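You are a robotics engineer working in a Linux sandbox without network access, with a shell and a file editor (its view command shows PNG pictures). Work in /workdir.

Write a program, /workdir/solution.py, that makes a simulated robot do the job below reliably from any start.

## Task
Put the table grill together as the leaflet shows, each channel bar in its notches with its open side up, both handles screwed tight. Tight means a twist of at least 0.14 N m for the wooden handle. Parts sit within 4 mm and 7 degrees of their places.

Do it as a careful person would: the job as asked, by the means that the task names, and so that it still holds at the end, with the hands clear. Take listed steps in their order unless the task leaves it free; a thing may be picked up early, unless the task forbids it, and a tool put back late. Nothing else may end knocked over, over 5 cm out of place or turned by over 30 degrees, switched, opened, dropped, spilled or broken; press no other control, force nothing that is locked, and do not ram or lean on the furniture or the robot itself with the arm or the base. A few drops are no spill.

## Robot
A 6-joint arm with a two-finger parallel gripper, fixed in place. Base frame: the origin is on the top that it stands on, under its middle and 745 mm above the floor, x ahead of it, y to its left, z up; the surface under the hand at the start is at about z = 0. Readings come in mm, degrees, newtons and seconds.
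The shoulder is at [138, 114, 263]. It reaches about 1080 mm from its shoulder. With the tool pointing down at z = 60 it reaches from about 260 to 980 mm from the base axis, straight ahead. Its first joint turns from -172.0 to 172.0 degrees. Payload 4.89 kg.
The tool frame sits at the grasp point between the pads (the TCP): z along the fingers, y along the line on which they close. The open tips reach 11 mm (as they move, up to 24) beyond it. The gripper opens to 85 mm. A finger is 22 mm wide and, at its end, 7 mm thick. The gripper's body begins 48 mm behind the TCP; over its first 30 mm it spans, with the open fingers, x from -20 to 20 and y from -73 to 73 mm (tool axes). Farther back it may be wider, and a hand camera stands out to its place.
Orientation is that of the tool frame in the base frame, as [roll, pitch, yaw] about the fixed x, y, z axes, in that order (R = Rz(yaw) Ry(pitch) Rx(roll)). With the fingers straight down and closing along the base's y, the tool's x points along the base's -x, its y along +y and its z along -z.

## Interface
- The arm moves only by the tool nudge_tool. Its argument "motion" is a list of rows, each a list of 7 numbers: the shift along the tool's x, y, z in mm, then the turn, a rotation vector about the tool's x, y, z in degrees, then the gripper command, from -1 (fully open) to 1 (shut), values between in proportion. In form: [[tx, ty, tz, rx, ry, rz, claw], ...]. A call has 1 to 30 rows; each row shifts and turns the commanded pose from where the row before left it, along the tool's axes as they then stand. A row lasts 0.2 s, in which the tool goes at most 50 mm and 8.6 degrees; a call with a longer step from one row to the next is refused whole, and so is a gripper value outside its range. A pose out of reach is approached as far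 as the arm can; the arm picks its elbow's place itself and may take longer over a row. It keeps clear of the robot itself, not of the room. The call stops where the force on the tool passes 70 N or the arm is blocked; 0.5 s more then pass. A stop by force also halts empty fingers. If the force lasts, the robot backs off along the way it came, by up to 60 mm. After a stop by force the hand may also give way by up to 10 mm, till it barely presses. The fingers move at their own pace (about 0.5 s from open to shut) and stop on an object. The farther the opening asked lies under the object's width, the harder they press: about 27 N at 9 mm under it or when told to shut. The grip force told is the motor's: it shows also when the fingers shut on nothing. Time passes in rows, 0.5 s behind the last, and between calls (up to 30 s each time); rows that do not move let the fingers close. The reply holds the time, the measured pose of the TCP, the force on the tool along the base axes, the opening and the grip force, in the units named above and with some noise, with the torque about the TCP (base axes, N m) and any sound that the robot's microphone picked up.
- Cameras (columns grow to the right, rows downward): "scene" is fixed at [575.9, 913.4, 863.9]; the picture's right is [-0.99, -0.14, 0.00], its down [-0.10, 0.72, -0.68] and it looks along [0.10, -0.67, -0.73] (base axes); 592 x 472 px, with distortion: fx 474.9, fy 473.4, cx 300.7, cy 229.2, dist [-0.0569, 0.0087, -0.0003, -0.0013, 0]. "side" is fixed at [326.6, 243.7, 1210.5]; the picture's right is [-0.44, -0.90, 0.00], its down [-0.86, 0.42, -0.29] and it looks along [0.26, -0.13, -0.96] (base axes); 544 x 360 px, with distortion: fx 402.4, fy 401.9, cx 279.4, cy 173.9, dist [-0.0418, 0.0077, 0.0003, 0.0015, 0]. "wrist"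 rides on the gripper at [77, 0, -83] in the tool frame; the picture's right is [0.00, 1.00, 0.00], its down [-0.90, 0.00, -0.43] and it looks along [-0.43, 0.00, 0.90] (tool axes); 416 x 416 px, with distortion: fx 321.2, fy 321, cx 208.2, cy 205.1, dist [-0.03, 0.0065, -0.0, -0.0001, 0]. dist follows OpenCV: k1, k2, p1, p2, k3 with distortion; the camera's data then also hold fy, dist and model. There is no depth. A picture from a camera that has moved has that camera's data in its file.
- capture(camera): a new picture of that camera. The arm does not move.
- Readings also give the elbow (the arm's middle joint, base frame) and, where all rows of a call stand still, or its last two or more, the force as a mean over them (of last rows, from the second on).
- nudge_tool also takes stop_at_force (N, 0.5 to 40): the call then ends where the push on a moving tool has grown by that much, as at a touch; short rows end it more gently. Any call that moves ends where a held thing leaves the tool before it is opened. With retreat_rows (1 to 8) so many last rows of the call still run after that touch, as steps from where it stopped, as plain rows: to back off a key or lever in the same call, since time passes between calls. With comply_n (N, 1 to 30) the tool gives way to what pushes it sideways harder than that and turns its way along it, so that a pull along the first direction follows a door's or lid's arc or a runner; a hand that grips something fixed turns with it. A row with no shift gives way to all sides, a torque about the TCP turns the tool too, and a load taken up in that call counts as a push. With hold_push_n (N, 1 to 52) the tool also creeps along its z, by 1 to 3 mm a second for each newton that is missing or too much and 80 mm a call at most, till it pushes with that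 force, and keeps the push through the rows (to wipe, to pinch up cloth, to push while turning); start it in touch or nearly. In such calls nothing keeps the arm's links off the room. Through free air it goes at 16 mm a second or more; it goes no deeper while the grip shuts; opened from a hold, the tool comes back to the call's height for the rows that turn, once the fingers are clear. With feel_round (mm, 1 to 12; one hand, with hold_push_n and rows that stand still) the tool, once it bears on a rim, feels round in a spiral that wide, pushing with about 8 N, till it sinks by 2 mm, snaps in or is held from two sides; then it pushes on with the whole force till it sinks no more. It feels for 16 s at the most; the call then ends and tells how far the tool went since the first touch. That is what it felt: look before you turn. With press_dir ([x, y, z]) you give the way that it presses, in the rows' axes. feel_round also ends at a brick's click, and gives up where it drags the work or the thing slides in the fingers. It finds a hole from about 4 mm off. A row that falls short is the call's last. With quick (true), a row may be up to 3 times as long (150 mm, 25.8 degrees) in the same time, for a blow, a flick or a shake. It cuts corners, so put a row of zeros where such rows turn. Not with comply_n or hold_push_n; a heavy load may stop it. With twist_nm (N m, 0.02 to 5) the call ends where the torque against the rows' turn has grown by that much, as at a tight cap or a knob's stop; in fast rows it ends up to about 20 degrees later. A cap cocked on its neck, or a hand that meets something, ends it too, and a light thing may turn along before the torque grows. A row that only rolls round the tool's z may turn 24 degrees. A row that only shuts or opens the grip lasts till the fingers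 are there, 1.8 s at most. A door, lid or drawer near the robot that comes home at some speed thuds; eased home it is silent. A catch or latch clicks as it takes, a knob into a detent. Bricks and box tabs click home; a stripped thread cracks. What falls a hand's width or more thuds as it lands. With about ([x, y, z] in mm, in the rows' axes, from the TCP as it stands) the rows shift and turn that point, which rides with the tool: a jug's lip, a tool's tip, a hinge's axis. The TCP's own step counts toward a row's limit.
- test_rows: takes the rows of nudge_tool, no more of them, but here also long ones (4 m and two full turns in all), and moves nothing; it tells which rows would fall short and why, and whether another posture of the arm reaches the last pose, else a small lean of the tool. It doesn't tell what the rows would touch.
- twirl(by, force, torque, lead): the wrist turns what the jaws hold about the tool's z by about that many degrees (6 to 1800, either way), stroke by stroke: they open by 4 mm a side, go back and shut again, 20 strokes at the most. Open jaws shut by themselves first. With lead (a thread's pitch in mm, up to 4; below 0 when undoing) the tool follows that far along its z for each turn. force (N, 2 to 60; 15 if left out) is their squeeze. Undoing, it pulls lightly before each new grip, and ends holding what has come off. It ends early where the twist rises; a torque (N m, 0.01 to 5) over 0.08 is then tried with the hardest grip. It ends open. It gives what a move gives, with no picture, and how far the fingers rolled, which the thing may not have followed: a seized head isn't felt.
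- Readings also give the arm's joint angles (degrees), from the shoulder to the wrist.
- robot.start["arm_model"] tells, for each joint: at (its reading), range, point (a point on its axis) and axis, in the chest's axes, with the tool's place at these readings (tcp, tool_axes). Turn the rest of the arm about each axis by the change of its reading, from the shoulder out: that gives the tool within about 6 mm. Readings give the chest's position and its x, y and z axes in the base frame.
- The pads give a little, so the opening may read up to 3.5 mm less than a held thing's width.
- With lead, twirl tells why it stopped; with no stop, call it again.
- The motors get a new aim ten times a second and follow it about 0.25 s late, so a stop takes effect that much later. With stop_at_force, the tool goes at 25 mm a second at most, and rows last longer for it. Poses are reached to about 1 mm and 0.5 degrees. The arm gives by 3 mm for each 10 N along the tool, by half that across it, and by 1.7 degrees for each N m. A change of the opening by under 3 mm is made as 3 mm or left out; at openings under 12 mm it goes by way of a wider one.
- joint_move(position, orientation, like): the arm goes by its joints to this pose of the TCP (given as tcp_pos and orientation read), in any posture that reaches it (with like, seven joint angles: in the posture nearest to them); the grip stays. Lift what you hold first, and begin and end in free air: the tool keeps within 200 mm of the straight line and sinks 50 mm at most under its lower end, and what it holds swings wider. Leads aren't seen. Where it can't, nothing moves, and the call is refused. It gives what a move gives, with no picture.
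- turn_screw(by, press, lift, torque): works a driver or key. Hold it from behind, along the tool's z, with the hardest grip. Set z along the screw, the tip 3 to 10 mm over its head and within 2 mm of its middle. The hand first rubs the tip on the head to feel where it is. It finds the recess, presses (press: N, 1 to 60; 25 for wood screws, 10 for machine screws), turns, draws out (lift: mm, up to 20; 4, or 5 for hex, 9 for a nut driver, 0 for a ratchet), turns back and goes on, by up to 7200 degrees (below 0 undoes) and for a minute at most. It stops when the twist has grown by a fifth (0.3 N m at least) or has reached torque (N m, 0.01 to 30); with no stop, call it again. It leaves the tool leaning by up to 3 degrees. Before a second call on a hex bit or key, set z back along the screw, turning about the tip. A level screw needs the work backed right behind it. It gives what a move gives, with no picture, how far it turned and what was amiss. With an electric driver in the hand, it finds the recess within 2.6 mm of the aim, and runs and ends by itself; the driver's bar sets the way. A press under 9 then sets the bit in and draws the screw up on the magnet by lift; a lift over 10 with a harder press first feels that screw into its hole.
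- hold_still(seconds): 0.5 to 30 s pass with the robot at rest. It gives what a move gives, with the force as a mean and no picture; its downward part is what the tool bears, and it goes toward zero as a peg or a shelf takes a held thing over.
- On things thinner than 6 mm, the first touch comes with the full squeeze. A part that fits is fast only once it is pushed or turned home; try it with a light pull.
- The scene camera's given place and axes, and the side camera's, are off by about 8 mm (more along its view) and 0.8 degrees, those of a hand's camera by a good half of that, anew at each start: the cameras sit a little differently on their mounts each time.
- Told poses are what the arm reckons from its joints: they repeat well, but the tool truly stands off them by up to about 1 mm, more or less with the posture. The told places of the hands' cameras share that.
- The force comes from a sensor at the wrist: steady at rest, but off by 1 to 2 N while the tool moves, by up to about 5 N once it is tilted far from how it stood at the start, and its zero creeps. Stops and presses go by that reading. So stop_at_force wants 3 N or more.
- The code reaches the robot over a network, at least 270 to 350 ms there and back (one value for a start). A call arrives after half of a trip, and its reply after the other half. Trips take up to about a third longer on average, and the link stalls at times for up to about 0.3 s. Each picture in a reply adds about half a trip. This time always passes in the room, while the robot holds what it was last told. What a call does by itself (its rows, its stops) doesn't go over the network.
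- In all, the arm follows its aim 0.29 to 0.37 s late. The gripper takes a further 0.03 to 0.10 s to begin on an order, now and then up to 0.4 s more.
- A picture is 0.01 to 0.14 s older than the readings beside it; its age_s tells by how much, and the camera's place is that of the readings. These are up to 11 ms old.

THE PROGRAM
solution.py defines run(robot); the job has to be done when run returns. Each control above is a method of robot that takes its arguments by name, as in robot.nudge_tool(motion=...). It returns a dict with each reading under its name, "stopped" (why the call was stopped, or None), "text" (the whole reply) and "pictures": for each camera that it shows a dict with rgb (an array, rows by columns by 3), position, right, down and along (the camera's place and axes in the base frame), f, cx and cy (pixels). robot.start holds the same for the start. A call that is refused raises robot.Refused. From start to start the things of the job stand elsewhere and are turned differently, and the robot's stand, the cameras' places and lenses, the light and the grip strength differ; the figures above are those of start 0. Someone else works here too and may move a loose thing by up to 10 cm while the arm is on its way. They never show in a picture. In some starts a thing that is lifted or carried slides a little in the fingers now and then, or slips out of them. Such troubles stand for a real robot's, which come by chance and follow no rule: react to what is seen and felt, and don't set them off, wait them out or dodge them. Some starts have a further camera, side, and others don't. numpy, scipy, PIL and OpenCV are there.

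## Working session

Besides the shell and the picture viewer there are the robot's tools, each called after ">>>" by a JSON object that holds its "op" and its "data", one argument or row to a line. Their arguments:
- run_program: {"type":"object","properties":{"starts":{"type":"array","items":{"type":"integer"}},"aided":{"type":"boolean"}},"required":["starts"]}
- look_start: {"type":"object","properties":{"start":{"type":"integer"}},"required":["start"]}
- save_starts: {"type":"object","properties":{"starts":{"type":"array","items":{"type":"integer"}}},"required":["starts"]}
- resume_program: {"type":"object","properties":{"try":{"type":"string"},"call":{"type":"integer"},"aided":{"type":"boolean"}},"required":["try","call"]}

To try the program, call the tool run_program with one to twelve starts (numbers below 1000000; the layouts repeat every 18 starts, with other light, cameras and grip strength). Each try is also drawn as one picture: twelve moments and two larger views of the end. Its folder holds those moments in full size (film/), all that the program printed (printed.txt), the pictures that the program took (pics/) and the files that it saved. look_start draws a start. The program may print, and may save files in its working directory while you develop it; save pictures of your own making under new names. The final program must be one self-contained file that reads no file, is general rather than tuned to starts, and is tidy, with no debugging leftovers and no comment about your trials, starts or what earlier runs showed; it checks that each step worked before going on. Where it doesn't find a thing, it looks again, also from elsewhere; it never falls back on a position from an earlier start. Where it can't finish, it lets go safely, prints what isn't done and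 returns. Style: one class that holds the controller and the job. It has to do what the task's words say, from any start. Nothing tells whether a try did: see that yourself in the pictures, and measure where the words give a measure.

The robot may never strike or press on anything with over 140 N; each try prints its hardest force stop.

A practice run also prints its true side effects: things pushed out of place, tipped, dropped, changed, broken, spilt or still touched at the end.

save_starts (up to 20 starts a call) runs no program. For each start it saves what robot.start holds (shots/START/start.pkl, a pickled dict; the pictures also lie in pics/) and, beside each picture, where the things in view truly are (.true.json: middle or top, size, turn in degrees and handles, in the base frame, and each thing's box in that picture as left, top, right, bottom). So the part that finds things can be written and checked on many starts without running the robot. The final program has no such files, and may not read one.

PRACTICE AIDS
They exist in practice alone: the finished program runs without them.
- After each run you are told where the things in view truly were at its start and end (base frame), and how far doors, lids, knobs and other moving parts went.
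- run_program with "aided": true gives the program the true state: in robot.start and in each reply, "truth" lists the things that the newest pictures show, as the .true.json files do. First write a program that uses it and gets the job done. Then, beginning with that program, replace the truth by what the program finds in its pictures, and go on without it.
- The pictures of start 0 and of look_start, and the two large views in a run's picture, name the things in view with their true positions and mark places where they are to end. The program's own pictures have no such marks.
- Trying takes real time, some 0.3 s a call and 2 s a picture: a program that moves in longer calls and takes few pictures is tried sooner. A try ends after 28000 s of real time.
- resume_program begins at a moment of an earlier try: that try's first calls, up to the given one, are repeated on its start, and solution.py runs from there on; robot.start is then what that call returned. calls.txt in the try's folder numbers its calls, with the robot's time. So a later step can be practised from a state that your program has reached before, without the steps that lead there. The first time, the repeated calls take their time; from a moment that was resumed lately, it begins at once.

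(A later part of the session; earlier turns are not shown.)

View /workdir/v/a.png

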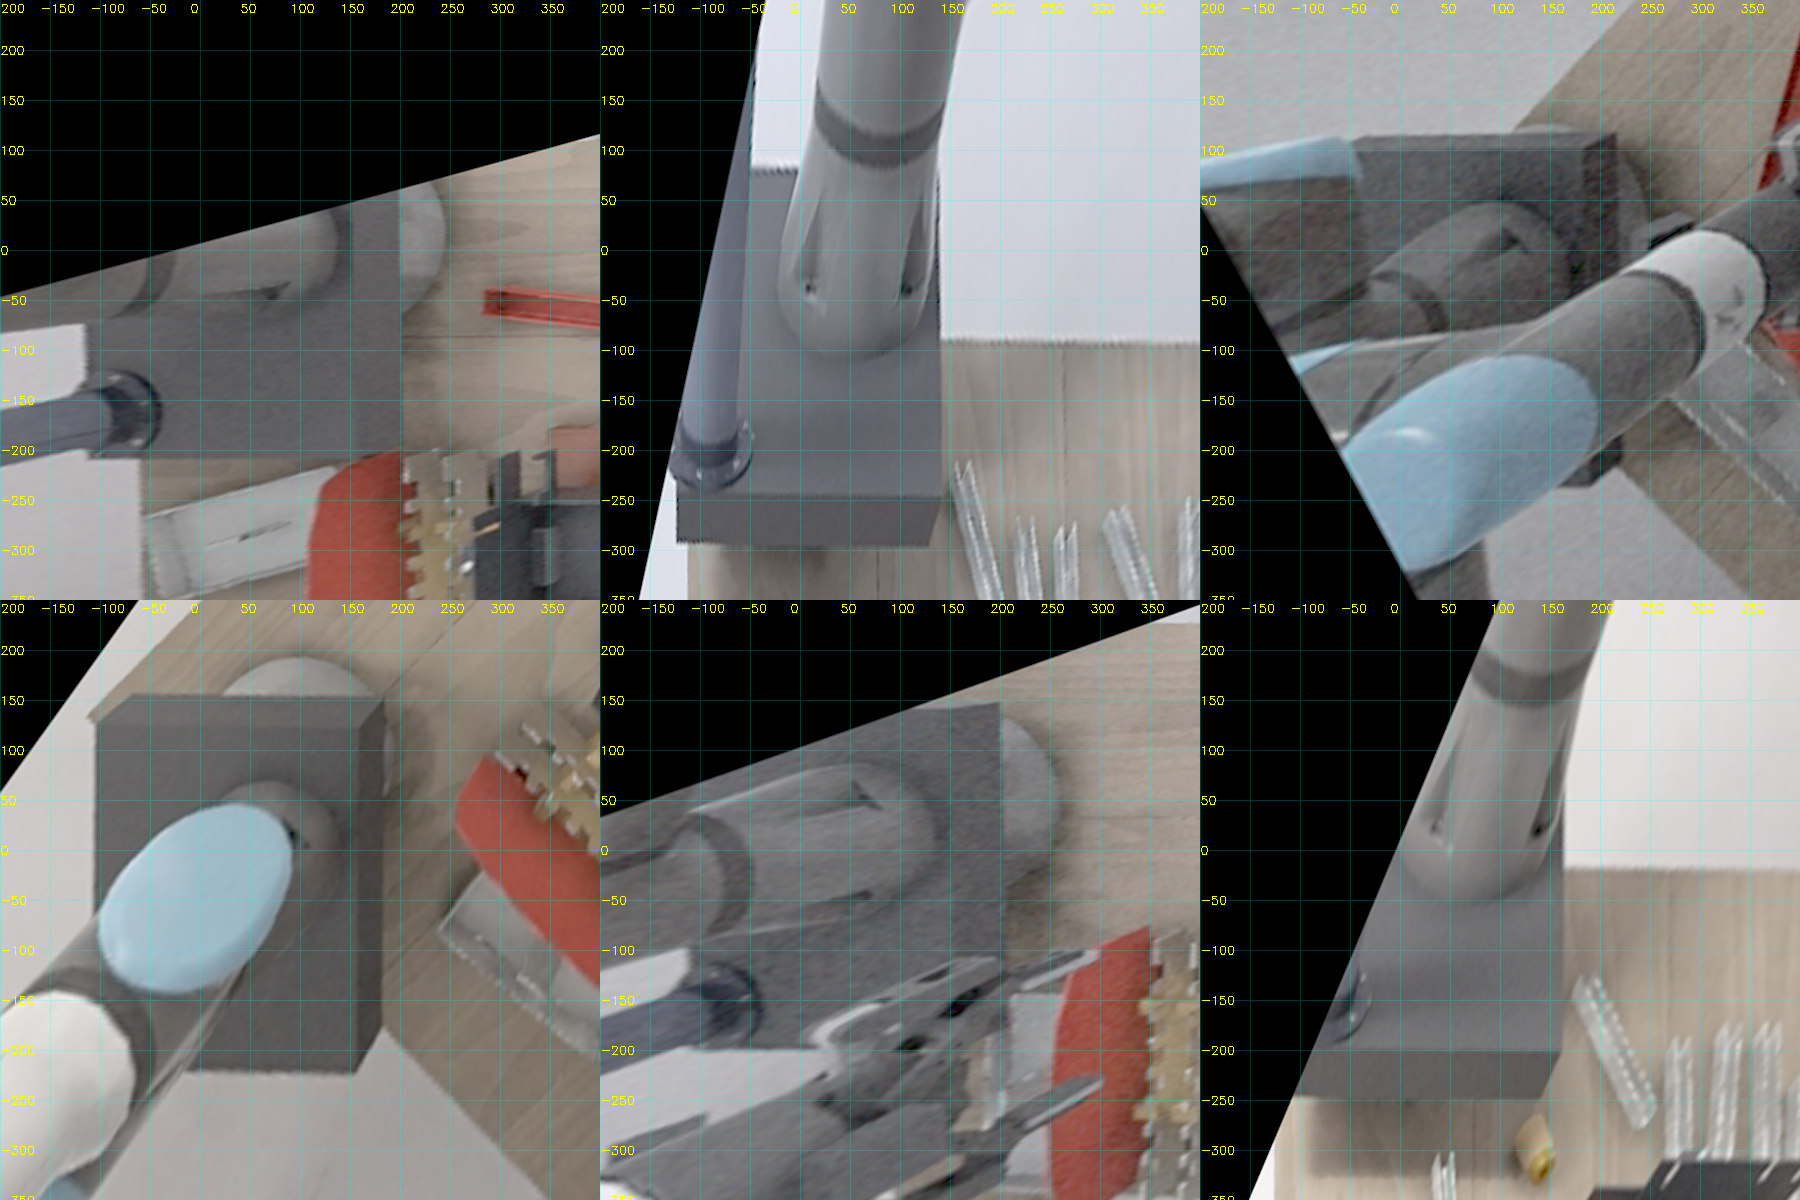

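```bash
cd /workdir; ls; ls dev runs; cat dev/x.py; cat dev/geo.py; cat dev/rect.py; cat summ.py
```

```text
dev
kin0.py
mont.py
pics
runs
shots
solution.py
start0
summ.py
v
dev:
c1.py
e1.py
e2.py
e3.py
e4.py
e5.py
fix1.npy
geo.py
m1.py
m2.py
m3.py
m4.py
m5.py
m6.py
rect.py
x.py

runs:
002_start7
003_start1
004_start1
005_start1
006_start1
007_start1
008_start1
009_start1
import numpy as np, pickle
from scipy.spatial.transform import Rotation as Rot

CAM_P=np.array([77.,0,-83]); CAM_R=np.array([[0,1,0],[-0.902,0,-0.432],[-0.432,0,0.902]]).T
def down(az,tilt=0,side=0):
    a=np.radians(az); R=np.array([[-np.cos(a),-np.sin(a),0],[-np.sin(a),np.cos(a),0],[0,0,-1]]).T
    return R@Rot.from_euler('y',-tilt,degrees=True).as_matrix()@Rot.from_euler('x',side,degrees=True).as_matrix()
class X:
    def __init__(s,robot):
        s.r=robot; s.last=robot.start; s.claw=-1; s.log=[]
    def pose(s):
        return np.array(s.last['tcp_pos'],float),Rot.from_euler('xyz',s.last['orientation'],degrees=True).as_matrix()
    def rows(s,p0,R0,p,R,step=45,ang=8):
        rv=Rot.from_matrix(R0.T@R).as_rotvec()
        n=int(max(1,np.ceil(np.linalg.norm(p-p0)/step),np.ceil(np.degrees(np.linalg.norm(rv))/ang)))
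        rows=[];Rc=R0
        for i in range(n):
            rows.append([float(v) for v in list(Rc.T@(p-p0)/n)+list(np.degrees(rv)/n)+[s.claw]])
            Rc=Rc@Rot.from_rotvec(rv/n).as_matrix()
        return rows
    def move(s,p,R=None,step=45,**kw):
        p=np.array(p,float)
        p0,R0=s.pose()
        if R is None: R=R0
        rows=s.rows(p0,R0,p,R,step)
        for i in range(0,len(rows),30):
            s.last=s.r.nudge_tool(motion=rows[i:i+30],**kw)
        q,Q=s.pose()
        print('move',np.round(p,1),'err',np.round(q-p,1),np.round(np.degrees(Rot.from_matrix(R.T@Q).as_rotvec()),2),s.last['stopped'],s.last['t'],s.last['joint angles'],'F',s.last['contact_force'],'gap',s.last['finger_gap'])
        if np.linalg.norm(q-p)>5: print('   ',repr(s.last['text'][:300]))
    def grip(s,w,n=3):
        s.claw=float(np.clip(1-2*w/85,-1,1))
        s.last=s.r.nudge_tool(motion=[[0,0,0,0,0,0,s.claw]]*n)
        print('grip',w,s.last['finger_gap'],s.last['finger_force'],s.last['t'],s.last['contact_force'],s.last['tcp_pos'])
    def look(s,target,dist,az,el):
        a,e=np.radians(az),np.radians(el)
        al=np.array([np.cos(a)*np.cos(e),np.sin(a)*np.cos(e),-np.sin(e)])
        dn=np.array([np.cos(a)*np.sin(e),np.sin(a)*np.sin(e),np.cos(e)])
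        rt=np.cross(dn,al)
        R=Rot.from_matrix(np.array([rt,dn,al]).T@CAM_R.T).as_matrix()
        return np.array(target)-dist*al-R@CAM_P,R
    def snap(s,name,cam='wrist'):
        r=s.r.capture(camera=cam)
        s.log.append((name,r,s.last))
    def via(s,p,R,h=200):
        p0,R0=s.pose()
        h=max(p0[2],p[2],h)
        if h-p0[2]>2: s.move([p0[0],p0[1],h],R0)
        s.move([p[0],p[1],h],R)
        if h-p[2]>2: s.move(p,R)
    def go(s,t,d,az,el,name,h=200):
        p,R=s.look(t,d,az,el)
        s.via(p,R,h); s.snap(name)
    def save(s): pickle.dump(s.log,open('log.pkl','wb'))
import numpy as np,cv2,json,glob,pickle
from scipy.spatial.transform import Rotation as Rot
from scipy.optimize import least_squares
class Cam:
    def __init__(s,d,fix=None):
        s.d=d; s.K=np.array([[d['f'],0,d['cx']],[0,d['fy'],d['cy']],[0,0,1.]]); s.dist=np.array(d['dist'],float)
        s.R0=Rot.from_matrix(np.array([d['right'],d['down'],d['along']]).T).as_matrix(); s.p0=np.array(d['position'],float)
        s.rgb=d.get('rgb'); s.set(np.zeros(6) if fix is None else fix)
    def set(s,fix):
        s.R=s.R0@Rot.from_rotvec(np.radians(fix[3:])).as_matrix(); s.p=s.p0+s.R0@fix[:3]
    def proj(s,P):
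        c=(np.asarray(P,float)-s.p)@s.R; x=c[...,0]/c[...,2];y=c[...,1]/c[...,2]
        k1,k2,p1,p2,_=s.dist;r=x*x+y*y;g=1+k1*r+k2*r*r
        return np.stack([s.K[0,0]*(x*g+2*p1*x*y+p2*(r+2*x*x))+s.K[0,2],s.K[1,1]*(y*g+p1*(r+2*y*y)+2*p2*x*y)+s.K[1,2]],-1)
    def ray(s,uv):
        n=cv2.undistortPoints(np.asarray(uv,float).reshape(-1,1,2),s.K,s.dist).reshape(-1,2)
        d=np.c_[n,np.ones(len(n))]@s.R.T
        return d/np.linalg.norm(d,axis=1)[:,None]
    def onz(s,uv,z):
        d=s.ray(uv);return s.p+d*((z-s.p[2])/d[:,2])[:,None]
    def onplane(s,uv,ax,val):
        d=s.ray(uv);return s.p+d*((val-s.p[ax])/d[:,ax])[:,None]
def load(png,fix=None):
    d=json.load(open(png[:-4]+'.json'));d['rgb']=cv2.imread(png)[...,::-1].copy();return Cam(d,fix)
def tri(cams,uvs):
    A=np.zeros((3,3));b=np.zeros(3)
    for c,uv in zip(cams,uvs):
        d=c.ray(uv)[0];M=np.eye(3)-np.outer(d,d);A+=M;b+=M@c.p
    P=np.linalg.solve(A,b)
    return P,max(np.linalg.norm(c.proj(P)-uv) for c,uv in zip(cams,uvs))
def calib(cams,verbose=True):
    sift=cv2.SIFT_create(contrastThreshold=0.012)
    F=[]
    for c in cams:
        g=cv2.resize(cv2.cvtColor(c.rgb,cv2.COLOR_RGB2GRAY),None,fx=2,fy=2,interpolation=cv2.INTER_CUBIC)
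        m=np.full(g.shape,255,np.uint8);m[520:,:220]=0;m[520:,620:]=0
        k,d=sift.detectAndCompute(g,m);F.append(((np.array([q.pt for q in k])-0.25+0.5)/2-0.5,d))
    M=[]
    for i in range(len(cams)):
        for j in range(i):
            if np.linalg.norm(cams[i].p-cams[j].p)<30: continue
            mm=[a for a,b in cv2.BFMatcher().knnMatch(F[i][1],F[j][1],k=2) if a.distance<0.7*b.distance]
            if len(mm)<4: continue
            M.append((i,j,F[i][0][[a.queryIdx for a in mm]],F[j][0][[a.trainIdx for a in mm]]))
    def res(x,sel=None):
        for c in cams:c.set(x)
        out=[]
        for i,j,a,b in M:
            da,db=cams[i].ray(a),cams[j].ray(b);n=np.cross(da,db);n/=np.linalg.norm(n,axis=1)[:,None]
            out.append(n@(cams[i].p-cams[j].p))
        return np.concatenate(out)
    x=np.zeros(6)
    for sc in (4,1.5,0.5):
        s=least_squares(lambda x:np.r_[res(x),x/[5,5,5,.5,.5,.5]*0.5],x,loss='cauchy',f_scale=sc);x=s.x
    r=res(x)
    if verbose: print('fix',x.round(2),len(r),(abs(r)<1).sum(),np.median(abs(r)),np.sqrt(np.diag(np.linalg.inv(s.jac.T@s.jac))).round(2)*0.5)
    return x
from geo import *
def rect(cam,O,U,V,ur,vr,s=5,gamma=0.55,grid=10):
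    us=np.arange(ur[0],ur[1],1/s);vs=np.arange(vr[1],vr[0],-1/s)
    P=np.array(O,float)+us[None,:,None]*np.array(U,float)+vs[:,None,None]*np.array(V,float)
    uv=cam.proj(P).astype(np.float32)
    im=cv2.remap(cam.rgb[...,::-1].copy(),uv[...,0],uv[...,1],cv2.INTER_CUBIC)
    im=(255*(im/255.)**gamma).astype(np.uint8); ov=im.copy()
    for u in range(int(np.ceil(ur[0]/grid))*grid,int(ur[1]),grid):
        x=int(round((u-ur[0])*s));cv2.line(ov,(x,0),(x,im.shape[0]),(255,255,0),1)
    for v in range(int(np.ceil(vr[0]/grid))*grid,int(vr[1]),grid):
        y=int(round((vr[1]-v)*s));cv2.line(ov,(0,y),(im.shape[1],y),(255,255,0),1)
    im=cv2.addWeighted(im,0.8,ov,0.2,0)
    for u in range(int(np.ceil(ur[0]/grid))*grid,int(ur[1]),grid):
        cv2.putText(im,str(u),(int((u-ur[0])*s)-10,12),0,0.4,(0,255,255),1)
    for v in range(int(np.ceil(vr[0]/grid))*grid,int(vr[1]),grid):
        cv2.putText(im,str(v),(0,int((vr[1]-v)*s)+4),0,0.4,(0,255,255),1)
    return im
def stack(ims,out):
    W=max(i.shape[1] for i in ims)
    cv2.imwrite(out,np.vstack([np.pad(i,((0,4),(0,W-i.shape[1]),(0,0))) for i in ims]))
import json,glob,pickle,numpy as np
for i in range(18):
    th={}
    for f in glob.glob(f'shots/{i}/pics/*.true.json'):
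        for t in json.load(open(f))['things']:
            th[(t['name'],tuple(t['centre']))]=t
    d=pickle.load(open(f'shots/{i}/start.pkl','rb'))
    fb=[t for t in th.values() if 'firebox' in t['name']][0]
    print('---',i,d['tcp_pos'],d['orientation'],d['joint angles'],list(d['pictures']),'fb',fb['centre'],fb['yaw'],fb['size'],fb['foot_top_z'])
    a=np.radians(fb['yaw']);R=np.array([[np.cos(a),-np.sin(a)],[np.sin(a),np.cos(a)]])
    s=''
    for t in sorted(th.values(),key=lambda t:t['name']):
        if t is fb: continue
        l=R.T@(np.array(t['centre'][:2])-fb['centre'][:2])
        s+=f"{t['name'].split()[-1]}({l[0]:.0f},{l[1]:.0f},{t['centre'][2]:.0f} y{(t['yaw']-fb['yaw']+180)%360-180:.0f} t{t['tilt']} r{np.hypot(*t['centre'][:2]):.0f}) "
    print(s)
print({(t['name'],tuple(t['size'])) for i in range(18) for f in glob.glob(f'shots/{i}/pics/*.true.json') for t in json.load(open(f))['things']})
```

View /workdir/start0/pics/000_scene.png

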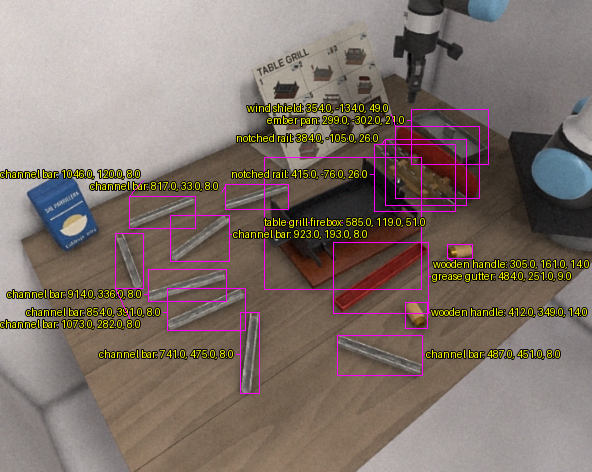

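```bash
cd /workdir; python3 summ.py; cat shots/0/pics/000_scene.true.json | head -c 2500; cat dev/e4.py
```

```text
--- 0 [454.5, -107.7, 272.7] [-179.9, 0.1, -180.0] [-34.4, -9.2, 0.0, 124.6, 115.5, 90.0, -34.4] ['scene', 'wrist', 'side'] fb [585.0, 119.0, 51.0] -140.0 [388.0, 220.0, 101.0] [0.0, 101.0]
bar(-348,-172,8 y-34 t0 r880) bar(-138,-317,8 y35 t0 r664) bar(-381,-35,8 y87 t0 r939) bar(-306,161,8 y106 t0 r943) bar(-122,215,8 y-98 t0 r818) bar(-392,45,8 y79 t0 r974) bar(-479,189,8 y-4 t0 r1109) bar(-354,296,8 y-91 t0 r1053) pan(490,139,21 y87 t0 r425) gutter(-7,-166,9 y5 t0 r545) rail(256,40,26 y93 t0 r422) rail(298,42,26 y93 t0 r398) shield(340,45,49 y93 t0 r379) handle(-15,-287,14 y77 t91 r540) handle(187,-212,14 y-20 t91 r345) 
--- 1 [443.4, -267.9, 341.6] [180.0, 0.0, -180.0] [-51.6, -4.0, 0.0, 109.3, 105.2, 90.0, -51.6] ['scene', 'wrist', 'side'] fb [400.0, -330.0, 51.0] -180.0 [388.0, 220.0, 101.0] [0.0, 101.0]
bar(-283,-159,8 y30 t0 r704) bar(-374,-20,8 y101 t0 r834) bar(-457,74,8 y78 t0 r947) bar(-346,296,8 y-91 t0 r974) bar(-225,146,8 y-179 t0 r786) bar(-364,177,8 y112 t0 r917) bar(7,198,8 y-98 t0 r658) bar(-168,225,8 y15 t0 r794) pan(488,5,21 y15 t0 r346) gutter(96,-238,9 y173 t0 r318) rail(238,60,26 y91 t0 r422) rail(280,60,26 y91 t0 r408) shield(322,61,49 y91 t0 r399) handle(-74,-164,14 y13 t91 r502) handle(76,144,14 y-8 t91 r574) 
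--- 2 [360.8, -241.8, 320.8] [-180.0, 0.0, -180.0] [-59.1, -15.6, 0.0, 121.8, 106.2, 90.0, -59.1] ['scene', 'wrist', 'side'] fb [400.0, -330.0, 51.0] -180.0 [388.0, 220.0, 101.0] [0.0, 101.0]
bar(-262,-202,8 y156 t0 r674) bar(-385,-21,8 y78 t0 r844) bar(-143,207,8 y-88 t0 r764) bar(-303,53,8 y82 t0 r801) bar(-354,105,8 y90 t0 r870) bar(-295,156,8 y-100 t0 r848) bar(-266,371,8 y-102 t0 r967) bar(-383,253,8 y84 t0 r976) pan(477,110,21 y-10 t0 r447) gutter(-2,-273,9 y88 t0 r406) rail(233,83,26 y88 t0 r445) rail(275,81,26 y88 t0 r430) shield(317,79,49 y88 t0 r417) handle(-105,-178,14 y50 t91 r527) handle(23,167,14 y-34 t91 r624) 
--- 3 [619.9, 62.4, 338.9] [180.0, 0.0, -180.0] [-7.4, 9.3, 0.0, 95.7, 105.0, 90.0, -7.4] ['scene', 'wrist', 'side'] fb [487.0, -324.0, 51.0] 178.0 [388.0, 220.0, 101.0] [0.0, 101.0]
bar(-424,-136,8 y-38 t0 r937) bar(-238,31,8 y-1 t0 r810) bar(-349,4,8 y99 t0 r902) bar(-376,57,8 y99 t0 r947) bar(-362,111,8 y101 t0 r956) bar(-74,203,8 y-43 t0 r766) bar(-304,309,8 y-79 t0 r1011) bar(-386,203,8 y-82 t0 r1021) pan(490,93,21 y-13 t0 r400) gutter(135,-270,9 y-7 t0 r365) rail(243,75,26 y95 t0 r459) rail(284,78,26 y95 t0 r440) shield(325,81,49 y95 t0 r425) handle(-246,-217,14 y-1 t91 r749) handle(99,211,14 y-156 t91 r654) 
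--- 4 [420.6, -136.3, 293.6] [-180.0, 0.0, -179.9] [-41.0, -14.3, 0.0, 125.1, 110.8, 90.0, -41.1] ['scene', 'wrist', 'side'] fb [550.0, -280.0, 51.0] -180.0 [388.0, 220.0, 101.0] [0.0, 101.0]
bar(-345,-65,8 y90 t0 r920) bar(-88,221,8 y3 t0 r811) bar(-332,5,8 y-92 t0 r927) bar(-275,-284,8 y-17 t0 r825) bar(-384,62,8 y-98 t0 r995) bar(-208,229,8 y-86 t0 r913) bar(-375,136,8 y88 t0 r1014) bar(-404,269,8 y13 t0 r1101) pan(469,82,21 y130 t0 r371) gutter(-55,-278,9 y-47 t0 r605) rail(236,39,26 y87 t0 r448) rail(278,37,26 y87 t0 r418) shield(320,35,49 y87 t0 r390) handle(-195,-174,14 y83 t91 r753) handle(124,-250,14 y-143 t91 r427) 
--- 5 [543.2, -261.2, 282.1] [-180.0, 0.1, -180.0] [-42.5, 10.0, 0.0, 103.7, 113.8, 90.0, -42.5] ['scene', 'wrist', 'side'] fb [350.0, -510.0, 51.0] -85.0 [388.0, 220.0, 101.0] [0.0, 101.0]
bar(-333,-26,8 y91 t0 r346) bar(-339,101,8 y104 t0 r451) bar(-404,-83,8 y-82 t0 r259) bar(-218,144,8 y-7 t0 r551) bar(-321,16,8 y-94 t0 r387) bar(-342,165,8 y85 t0 r509) bar(-370,326,8 y-14 t0 r653) bar(-174,326,8 y-91 t0 r728) pan(403,-84,21 y85 t0 r967) gutter(-98,-284,9 y30 t0 r441) rail(239,24,26 y85 t0 r844) rail(281,21,26 y85 t0 r881) shield(323,17,49 y85 t0 r919) handle(-275,-171,14 y44 t91 r296) handle(305,-279,14 y-59 t91 r844) 
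--- 6 [384.8, -433.2, 292.5] [180.0, 0.0, 180.0] [-67.5, 8.3, 0.0, 104.0, 112.4, 90.0, -67.5] ['scene', 'wrist', 'side'] fb [497.0, -319.0, 51.0] 179.0 [388.0, 220.0, 101.0] [0.0, 101.0]
bar(-308,-50,8 y-61 t0 r851) bar(-287,-210,8 y-70 t0 r796) bar(-231,348,8 y110 t0 r986) bar(-440,-80,8 y15 t0 r970) bar(-391,69,8 y80 t0 r971) bar(-310,122,8 y-88 t0 r920) bar(-75,231,8 y-156 t0 r791) bar(-217,230,8 y107 t0 r900) pan(463,36,21 y91 t0 r349) gutter(19,-156,9 y1 t0 r508) rail(236,84,26 y87 t0 r476) rail(278,82,26 y87 t0 r452) shield(320,80,49 y87 t0 r431) handle(-257,56,14 y105 t91 r843) handle(60,-241,14 y-49 t91 r448) 
--- 7 [497.9, -110.2, 260.4] [-180.0, 0.0, 180.0] [-31.4, -1.9, 0.0, 120.1, 118.2, 90.0, -31.4] ['scene', 'wrist', 'side'] fb [307.0, -456.0, 51.0] -90.0 [388.0, 220.0, 101.0] [0.0, 101.0]
bar(-169,-223,8 y-86 t0 r299) bar(-381,-33,8 y116 t0 r284) bar(-301,41,8 y91 t0 r381) bar(-321,92,8 y-94 t0 r421) bar(-319,142,8 y91 t0 r469) bar(-264,180,8 y88 t0 r523) bar(-84,278,8 y-156 t0 r693) bar(-282,296,8 y45 t0 r628) pan(477,9,21 y99 t0 r985) gutter(104,-289,9 y7 t0 r560) rail(271,92,26 y75 t0 r829) rail(312,81,26 y75 t0 r860) shield(352,70,49 y75 t0 r892) handle(-262,-125,14 y-159 t91 r266) handle(304,-240,14 y-63 t91 r763) 
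--- 8 [599.6, 193.4, 280.9] [180.0, 0.0, 180.0] [6.2, 13.1, 0.0, 100.0, 113.1, 90.0, 6.2] ['scene', 'wrist', 'side'] fb [602.0, 90.0, 51.0] -134.0 [388.0, 220.0, 101.0] [0.0, 101.0]
bar(-449,-167,8 y-120 t0 r954) bar(-87,-198,8 y-83 t0 r595) bar(-396,-6,8 y90 t0 r952) bar(-376,-80,8 y91 t0 r906) bar(-323,113,8 y80 t0 r940) bar(-10,154,8 y96 t0 r720) bar(-249,203,8 y-93 t0 r930) bar(-213,275,8 y83 t0 r949) pan(460,-47,21 y89 t0 r324) gutter(187,-249,9 y27 t0 r320) rail(230,19,26 y88 t0 r465) rail(272,18,26 y88 t0 r442) shield(314,17,49 y88 t0 r423) handle(-253,-256,14 y3 t91 r745) handle(-95,-318,14 y-88 t91 r580) 
--- 9 [394.4, -217.2, 262.1] [-180.0, 0.0, -179.9] [-52.6, -10.0, 0.0, 126.9, 116.9, 90.0, -52.7] ['scene', 'wrist', 'side'] fb [400.0, -330.0, 51.0] -180.0 [388.0, 220.0, 101.0] [0.0, 101.0]
bar(-446,-179,8 y-10 t0 r859) bar(-324,-66,8 y110 t0 r771) bar(-332,2,8 y93 t0 r804) bar(-355,60,8 y100 t0 r850) bar(-345,111,8 y90 t0 r866) bar(-357,155,8 y91 t0 r899) bar(-344,317,8 y-22 t0 r986) bar(-95,300,8 y-56 t0 r801) pan(463,26,21 y112 t0 r362) gutter(-94,-287,9 y171 t0 r496) rail(228,63,26 y90 t0 r429) rail(270,64,26 y90 t0 r415) shield(312,64,49 y90 t0 r404) handle(91,-165,14 y82 t91 r350) handle(-26,-196,14 y-82 t91 r447) 
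--- 10 [499.9, 59.8, 294.7] [180.0, 0.0, 179.9] [-9.8, -5.3, 0.0, 117.7, 112.3, 90.0, -9.7] ['scene', 'wrist', 'side'] fb [550.0, -280.0, 51.0] 180.0 [388.0, 220.0, 101.0] [0.0, 101.0]
bar(-284,-209,8 y-25 t0 r837) bar(-311,-22,8 y90 t0 r899) bar(-303,30,8 y-85 t0 r908) bar(-308,140,8 y24 t0 r955) bar(-424,-119,8 y120 t0 r987) bar(-158,165,8 y93 t0 r836) bar(-392,276,8 y-99 t0 r1094) bar(-114,318,8 y141 t0 r894) pan(436,36,21 y77 t0 r336) gutter(-3,-267,9 y-134 t0 r553) rail(232,51,26 y89 t0 r459) rail(274,50,26 y89 t0 r430) shield(316,49,49 y89 t0 r404) handle(-417,113,14 y41 t91 r1044) handle(164,-243,14 y-19 t91 r388) 
--- 11 [502.4, -118.8, 269.9] [180.0, 0.0, 179.8] [-32.1, -1.7, 0.0, 118.3, 116.7, 90.0, -31.9] ['scene', 'wrist', 'side'] fb [547.0, 154.0, 51.0] -136.0 [388.0, 220.0, 101.0] [0.0, 101.0]
bar(-315,67,8 y86 t0 r882) bar(-318,-96,8 y89 t0 r837) bar(-222,-275,8 y-155 t0 r722) bar(-354,14,8 y96 t0 r900) bar(-318,-36,8 y93 t0 r851) bar(-364,165,8 y-67 t0 r968) bar(-104,192,8 y62 t0 r760) bar(-350,297,8 y-37 t0 r1022) pan(433,83,21 y98 t0 r358) gutter(7,-296,9 y-91 t0 r494) rail(241,21,26 y91 t0 r389) rail(283,23,26 y91 t0 r364) shield(325,23,49 y91 t0 r341) handle(-310,-232,14 y-135 t91 r811) handle(182,-276,14 y-61 t91 r318) 
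--- 12 [453.0, -60.0, 345.2] [-180.0, 0.0, -180.0] [-28.4, -14.7, 0.0, 117.5, 102.8, 90.0, -28.4] ['scene', 'wrist', 'side'] fb [517.0, -361.0, 51.0] 175.0 [388.0, 220.0, 101.0] [0.0, 101.0]
bar(-339,-140,8 y84 t0 r903) bar(-323,-45,8 y97 t0 r910) bar(-174,-340,8 y-24 t0 r721) bar(-336,46,8 y101 t0 r954) bar(-359,98,8 y-78 t0 r995) bar(-59,220,8 y-99 t0 r808) bar(-432,154,8 y-92 t0 r1085) bar(-199,269,8 y5 t0 r947) pan(497,52,21 y70 t0 r369) gutter(-12,-284,9 y65 t0 r560) rail(258,-12,26 y99 t0 r418) rail(300,-5,26 y99 t0 r396) shield(340,3,49 y99 t0 r378) handle(-226,-201,14 y-124 t91 r781) handle(176,-233,14 y66 t91 r380) 
--- 13 [584.7, 41.5, 335.8] [-180.0, 0.0, -180.0] [-10.2, 4.4, 0.0, 101.8, 106.1, 90.0, -10.2] ['scene', 'wrist', 'side'] fb [444.0, -351.0, 51.0] -180.0 [388.0, 220.0, 101.0] [0.0, 101.0]
bar(-381,-35,8 y-58 t0 r883) bar(-224,-231,8 y-123 t0 r679) bar(-240,-62,8 y-166 t0 r743) bar(-440,170,8 y102 t0 r1026) bar(-296,94,8 y73 t0 r863) bar(-251,359,8 y50 t0 r994) bar(-132,202,8 y-92 t0 r798) bar(-389,238,8 y99 t0 r1020) pan(452,-7,21 y106 t0 r344) gutter(85,-168,9 y7 t0 r403) rail(237,63,26 y83 t0 r463) rail(279,58,26 y83 t0 r441) shield(320,53,49 y83 t0 r423) handle(-42,-253,14 y-79 t91 r496) handle(68,-331,14 y-107 t91 r377) 
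--- 14 [540.9, -59.7, 287.9] [-180.0, 0.0, -180.0] [-23.1, 1.0, 0.0, 112.8, 113.8, 90.0, -23.1] ['scene', 'wrist', 'side'] fb [553.0, -230.0, 51.0] 179.0 [388.0, 220.0, 101.0] [0.0, 101.0]
bar(-365,-200,8 y-177 t0 r922) bar(-377,-58,8 y97 t0 r948) bar(-198,-250,8 y55 t0 r755) bar(-254,325,8 y5 t0 r977) bar(-354,32,8 y-120 t0 r945) bar(52,175,8 y-83 t0 r641) bar(-151,341,8 y-36 t0 r904) bar(-430,226,8 y-179 t0 r1083) pan(452,103,21 y88 t0 r340) gutter(-0,-266,9 y-58 t0 r559) rail(246,65,26 y87 t0 r422) rail(288,63,26 y87 t0 r391) shield(330,61,49 y87 t0 r361) handle(-288,-121,14 y-82 t91 r851) handle(194,-256,14 y94 t91 r364) 
--- 15 [510.3, -311.4, 344.3] [-180.0, 0.0, 180.0] [-48.8, 6.9, 0.0, 97.6, 104.6, 90.0, -48.8] ['scene', 'wrist', 'side'] fb [550.0, -280.0, 51.0] -180.0 [388.0, 220.0, 101.0] [0.0, 101.0]
bar(-352,-80,8 y84 t0 r924) bar(-317,-37,8 y91 t0 r900) bar(-455,32,8 y-73 t0 r1052) bar(-280,-287,8 y-82 t0 r830) bar(-341,99,8 y86 t0 r968) bar(-342,200,8 y-59 t0 r1013) bar(-127,280,8 y123 t0 r879) bar(-322,306,8 y-98 t0 r1051) pan(492,29,21 y147 t0 r314) gutter(-81,-155,9 y-179 t0 r643) rail(243,14,26 y87 t0 r425) rail(285,12,26 y87 t0 r394) shield(327,10,49 y87 t0 r366) handle(-81,-227,14 y108 t91 r633) handle(166,-159,14 y57 t91 r403) 
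--- 16 [392.1, 505.4, 256.6] [-180.0, -0.1, 180.0] [43.9, 18.6, 0.0, 96.6, 115.1, 90.0, 43.9] ['scene', 'wrist', 'side'] fb [513.0, 45.0, 51.0] -135.0 [388.0, 220.0, 101.0] [0.0, 101.0]
bar(-307,8,8 y-35 t0 r779) bar(-102,140,8 y87 t0 r684) bar(-327,-236,8 y90 t0 r727) bar(-313,274,8 y-110 t0 r931) bar(-105,288,8 y-118 t0 r795) bar(-322,191,8 y78 t0 r887) bar(-448,125,8 y98 t0 r958) bar(-129,187,8 y-95 t0 r737) pan(458,83,21 y115 t0 r419) gutter(25,-286,9 y173 t0 r372) rail(235,53,26 y95 t0 r416) rail(277,57,26 y95 t0 r405) shield(319,60,49 y95 t0 r398) handle(-464,18,14 y71 t91 r927) handle(-3,-184,14 y-83 t91 r424) 
--- 17 [504.1, 142.1, 325.4] [-180.0, -0.1, -180.0] [1.1, -3.5, 0.0, 111.3, 107.7, 90.0, 1.1] ['scene', 'wrist', 'side'] fb [533.0, -322.0, 51.0] -176.0 [388.0, 220.0, 101.0] [0.0, 101.0]
bar(-227,-201,8 y-103 t0 r753) bar(-313,-38,8 y83 t0 r883) bar(-374,-100,8 y-79 t0 r920) bar(-386,28,8 y89 t0 r975) bar(-95,220,8 y-48 t0 r836) bar(-315,160,8 y-118 t0 r974) bar(-293,268,8 y-103 t0 r1018) bar(-274,360,8 y-90 t0 r1062) pan(457,-56,21 y85 t0 r307) gutter(194,-253,9 y-164 t0 r333) rail(247,27,26 y90 t0 r466) rail(290,27,26 y90 t0 r443) shield(332,27,49 y90 t0 r424) handle(-251,62,14 y-18 t91 r869) handle(-81,-209,14 y-128 t91 r609) 
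{('channel bar', (17.0, 170.0, 16.0)), ('notched rail', (298.0, 4.0, 34.0)), ('table grill firebox', (388.0, 220.0, 101.0)), ('wind shield', (298.0, 4.0, 81.0)), ('ember pan', (230.0, 100.0, 42.0)), ('grease gutter', (267.0, 32.0, 18.0)), ('wooden handle', (28.0, 28.0, 54.0))}
{"time_s": 0.0, "things": [{"name": "table grill firebox", "centre": [585.0, 119.0, 51.0], "size": [388.0, 220.0, 101.0], "yaw": -140.0, "tilt": 0, "foot_top_z": [0.0, 101.0], "box": [264, 157, 421, 289]}, {"name": "ember pan", "centre": [299.0, -302.0, 21.0], "size": [230.0, 100.0, 42.0], "yaw": -53.0, "tilt": 0, "foot_top_z": [0.0, 42.0], "box": [411, 109, 488, 164]}, {"name": "grease gutter", "centre": [484.0, 251.0, 9.0], "size": [267.0, 32.0, 18.0], "yaw": -135.0, "tilt": 0, "foot_top_z": [0.0, 18.0], "box": [333, 242, 428, 313]}, {"name": "notched rail", "centre": [415.0, -76.0, 26.0], "size": [298.0, 4.0, 34.0], "yaw": -47.0, "tilt": 0, "foot_top_z": [9.0, 43.0], "box": [374, 144, 455, 211]}, {"name": "notched rail", "centre": [384.0, -105.0, 26.0], "size": [298.0, 4.0, 34.0], "yaw": -47.0, "tilt": 0, "foot_top_z": [9.0, 43.0], "box": [385, 139, 466, 205]}, {"name": "wind shield", "centre": [354.0, -134.0, 49.0], "size": [298.0, 4.0, 81.0], "yaw": -47.0, "tilt": 0, "foot_top_z": [9.0, 90.0], "box": [395, 126, 479, 198]}, {"name": "channel bar", "centre": [741.0, 475.0, 8.0], "size": [17.0, 170.0, 16.0], "yaw": -174.0, "tilt": 0, "foot_top_z": [0.0, 16.0], "box": [240, 312, 259, 393]}, {"name": "channel bar", "centre": [487.0, 451.0, 8.0], "size": [17.0, 170.0, 16.0], "yaw": -105.0, "tilt": 0, "foot_top_z": [0.0, 16.0], "box": [337, 335, 422, 375]}, {"name": "channel bar", "centre": [854.0, 391.0, 8.0], "size": [17.0, 170.0, 16.0], "yaw": -53.0, "tilt": 0, "foot_top_z": [0.0, 16.0], "box": [167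, 288, 245, 330]}, {"name": "channel bar", "centre": [923.0, 193.0, 8.0], "size": [17.0, 170.0, 16.0], "yaw": -34.0, "tilt": 0, "foot_top_z": [0.0, 16.0], "box": [170, 215, 229, 261]}, {"name": "channel bar", "centre": [817.0, 33.0, 8.0], "size": [17.0, 170.0, 16.0], "yaw": 122.0, "tilt": 0, "foot_top_z": [0.0, 16.0], "box": [225, 184, 288, 209]}, {"name": "channel bar", "centre": [914.0, 336.0, 8.0], "size": [17.0, 170.0, 16.0], "yaw": -61.0, "tilt": 0, "foot_top_z": [0.0, 16.0], "box": [148, 269, 226, 301]}, {"name": "channel bar", "centre": [1073.0, 282.0, 8.0], "size": [17.0, 170.0, 16.0], "yaw": -144.0, "tilt": 0, "foot_top_z": [0.0, 16.0], "box": [115, 233, 143, 288]}, {"name": "channel bar", "centre": [1046.0, 120.0, 8.0], "size": [17.0, 170.0, 16.0], "yaw": 129.0, "tilt": 0, "foot_top_z": [0.0, 16.0], "box": [129, 196, 195, 228]}, {"name": "wooden handle", "centre": [412.0, 349.0, 14.0], "size": [28.0, 28.0, 54.0], "yaw": -63.0, "tilt": 91, "foot_top_z"def run(robot):
    x=X(robot)
    p,R=x.pose(); st={'p':p,'R':R}
    def mv(p,R=None,step=45,**kw):
        p=np.array(p,float); R=st['R'] if R is None else R
        rows=x.rows(st['p'],st['R'],p,R,step)
        for i in range(0,len(rows),30): x.last=robot.nudge_tool(motion=rows[i:i+30],**kw)
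        q,Q=x.pose()
        print('mv',p.round(1),(q-p).round(1),x.last['contact_force'],x.last['moment'],x.last['finger_gap'],(x.last['stopped'] or '')[:60],x.last.get('sound',''))
        if x.last['stopped']:
            d=p-st['p'];d/=np.linalg.norm(d);p=st['p']+d*(d@(q-st['p']))
        st['p'],st['R']=p,R
    def weigh():
        r=robot.hold_still(seconds=0.5);print('weigh',r['mean force'],r['moment'])
    def tr():
        r=robot.capture(camera='scene'); print([(t['name'][-6:],t['centre'],t['yaw'],t['tilt']) for t in r['truth'] if 'bar' not in t['name'] and 'handle' not in t['name']])
    c=robot.start['pictures']['scene']; P=np.array(c['position'])+np.array(c['along'])*430+[0,0,-20]
    print(P)
    mv(P,down(37,40))
    for w in (16,45): x.grip(w,1); x.snap('hand','scene')
    mv(P,down(-53,0,-40)); x.snap('hand','scene')
    mv([450,-200,250],down(-7)); weigh()
    # gutter
    x.grip(50,1); mv([304,-92,65]); x.snap('pre'); mv([304,-92,27],step=8,stop_at_force=8); x.grip(0,1); mv([304,-92,160]); weigh(); x.snap('held')
    mv([400,-247,160],down(0)); mv([400,-247,67.5+27+20]); x.snap('over'); mv([400,-247,67.5+27-3],step=1.5,stop_at_force=5); x.snap('in'); x.grip(42,1); mv([400,-247,200]); x.snap('done'); tr()
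    for X0,y in ((162,35),(120,-60)):
        x.grip(16,1); mv([X0,-390,200],down(-89)); mv([X0,-390,85]); x.snap('pre'); mv([X0,-390,9+14+24.3],step=3,stop_at_force=8); x.snap('at'); x.grip(0,1); mv([X0,-390,200],step=20); weigh(); x.snap('held')
        zb=71.5 if y>0 else 76
        mv([400,-330+y,200],down(0)); mv([400,-330+y,zb+38.3+35]); x.snap('over'); mv([400,-330+y,zb+38.3-3],step=1.5,stop_at_force=5); x.snap('in'); x.grip(14,1); mv([400,-330+y,200]); x.snap('done'); tr()
    x.grip(16,1); mv([78,-391,220],down(-89)); mv([78,-391,130]); x.snap('pre'); mv([78,-391,9+50+24.3],step=5,stop_at_force=8); x.grip(0,1); mv([78,-391,240],step=20); weigh(); x.snap('held')
    mv([400,-424,240],down(0)); mv([400,-424,76+74.3+35]); x.snap('over'); mv([400,-424,76+74.3-3],step=1.5,stop_at_force=5); x.snap('in'); x.grip(14,1); mv([400,-424,240]); x.snap('done'); tr()
    for i,(c,a) in enumerate((([683,-171],-60),([774,-310],11))):
        u=np.array([np.cos(np.radians(a)),np.sin(np.radians(a)),0]); g=np.array(c+[29.])-15*u
        x.grip(32,1); mv(g+[0,0,170],down(a)); mv(g+[0,0,35]); x.snap('pre'); mv(g,step=8,stop_at_force=8); x.grip(0,1); mv(g+[0,0,170]); weigh(); x.snap('held')
        X0=400+112-32*i
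        mv([X0,-315,200],down(-90,-2.7)); mv([X0,-315,96.5+29+20]); x.snap('over'); mv([X0,-315,96.5+29-4],step=1.5,stop_at_force=5); x.snap('in'); x.grip(22,1); mv([X0,-315,200],step=15); x.snap('done')
    x.save()
```

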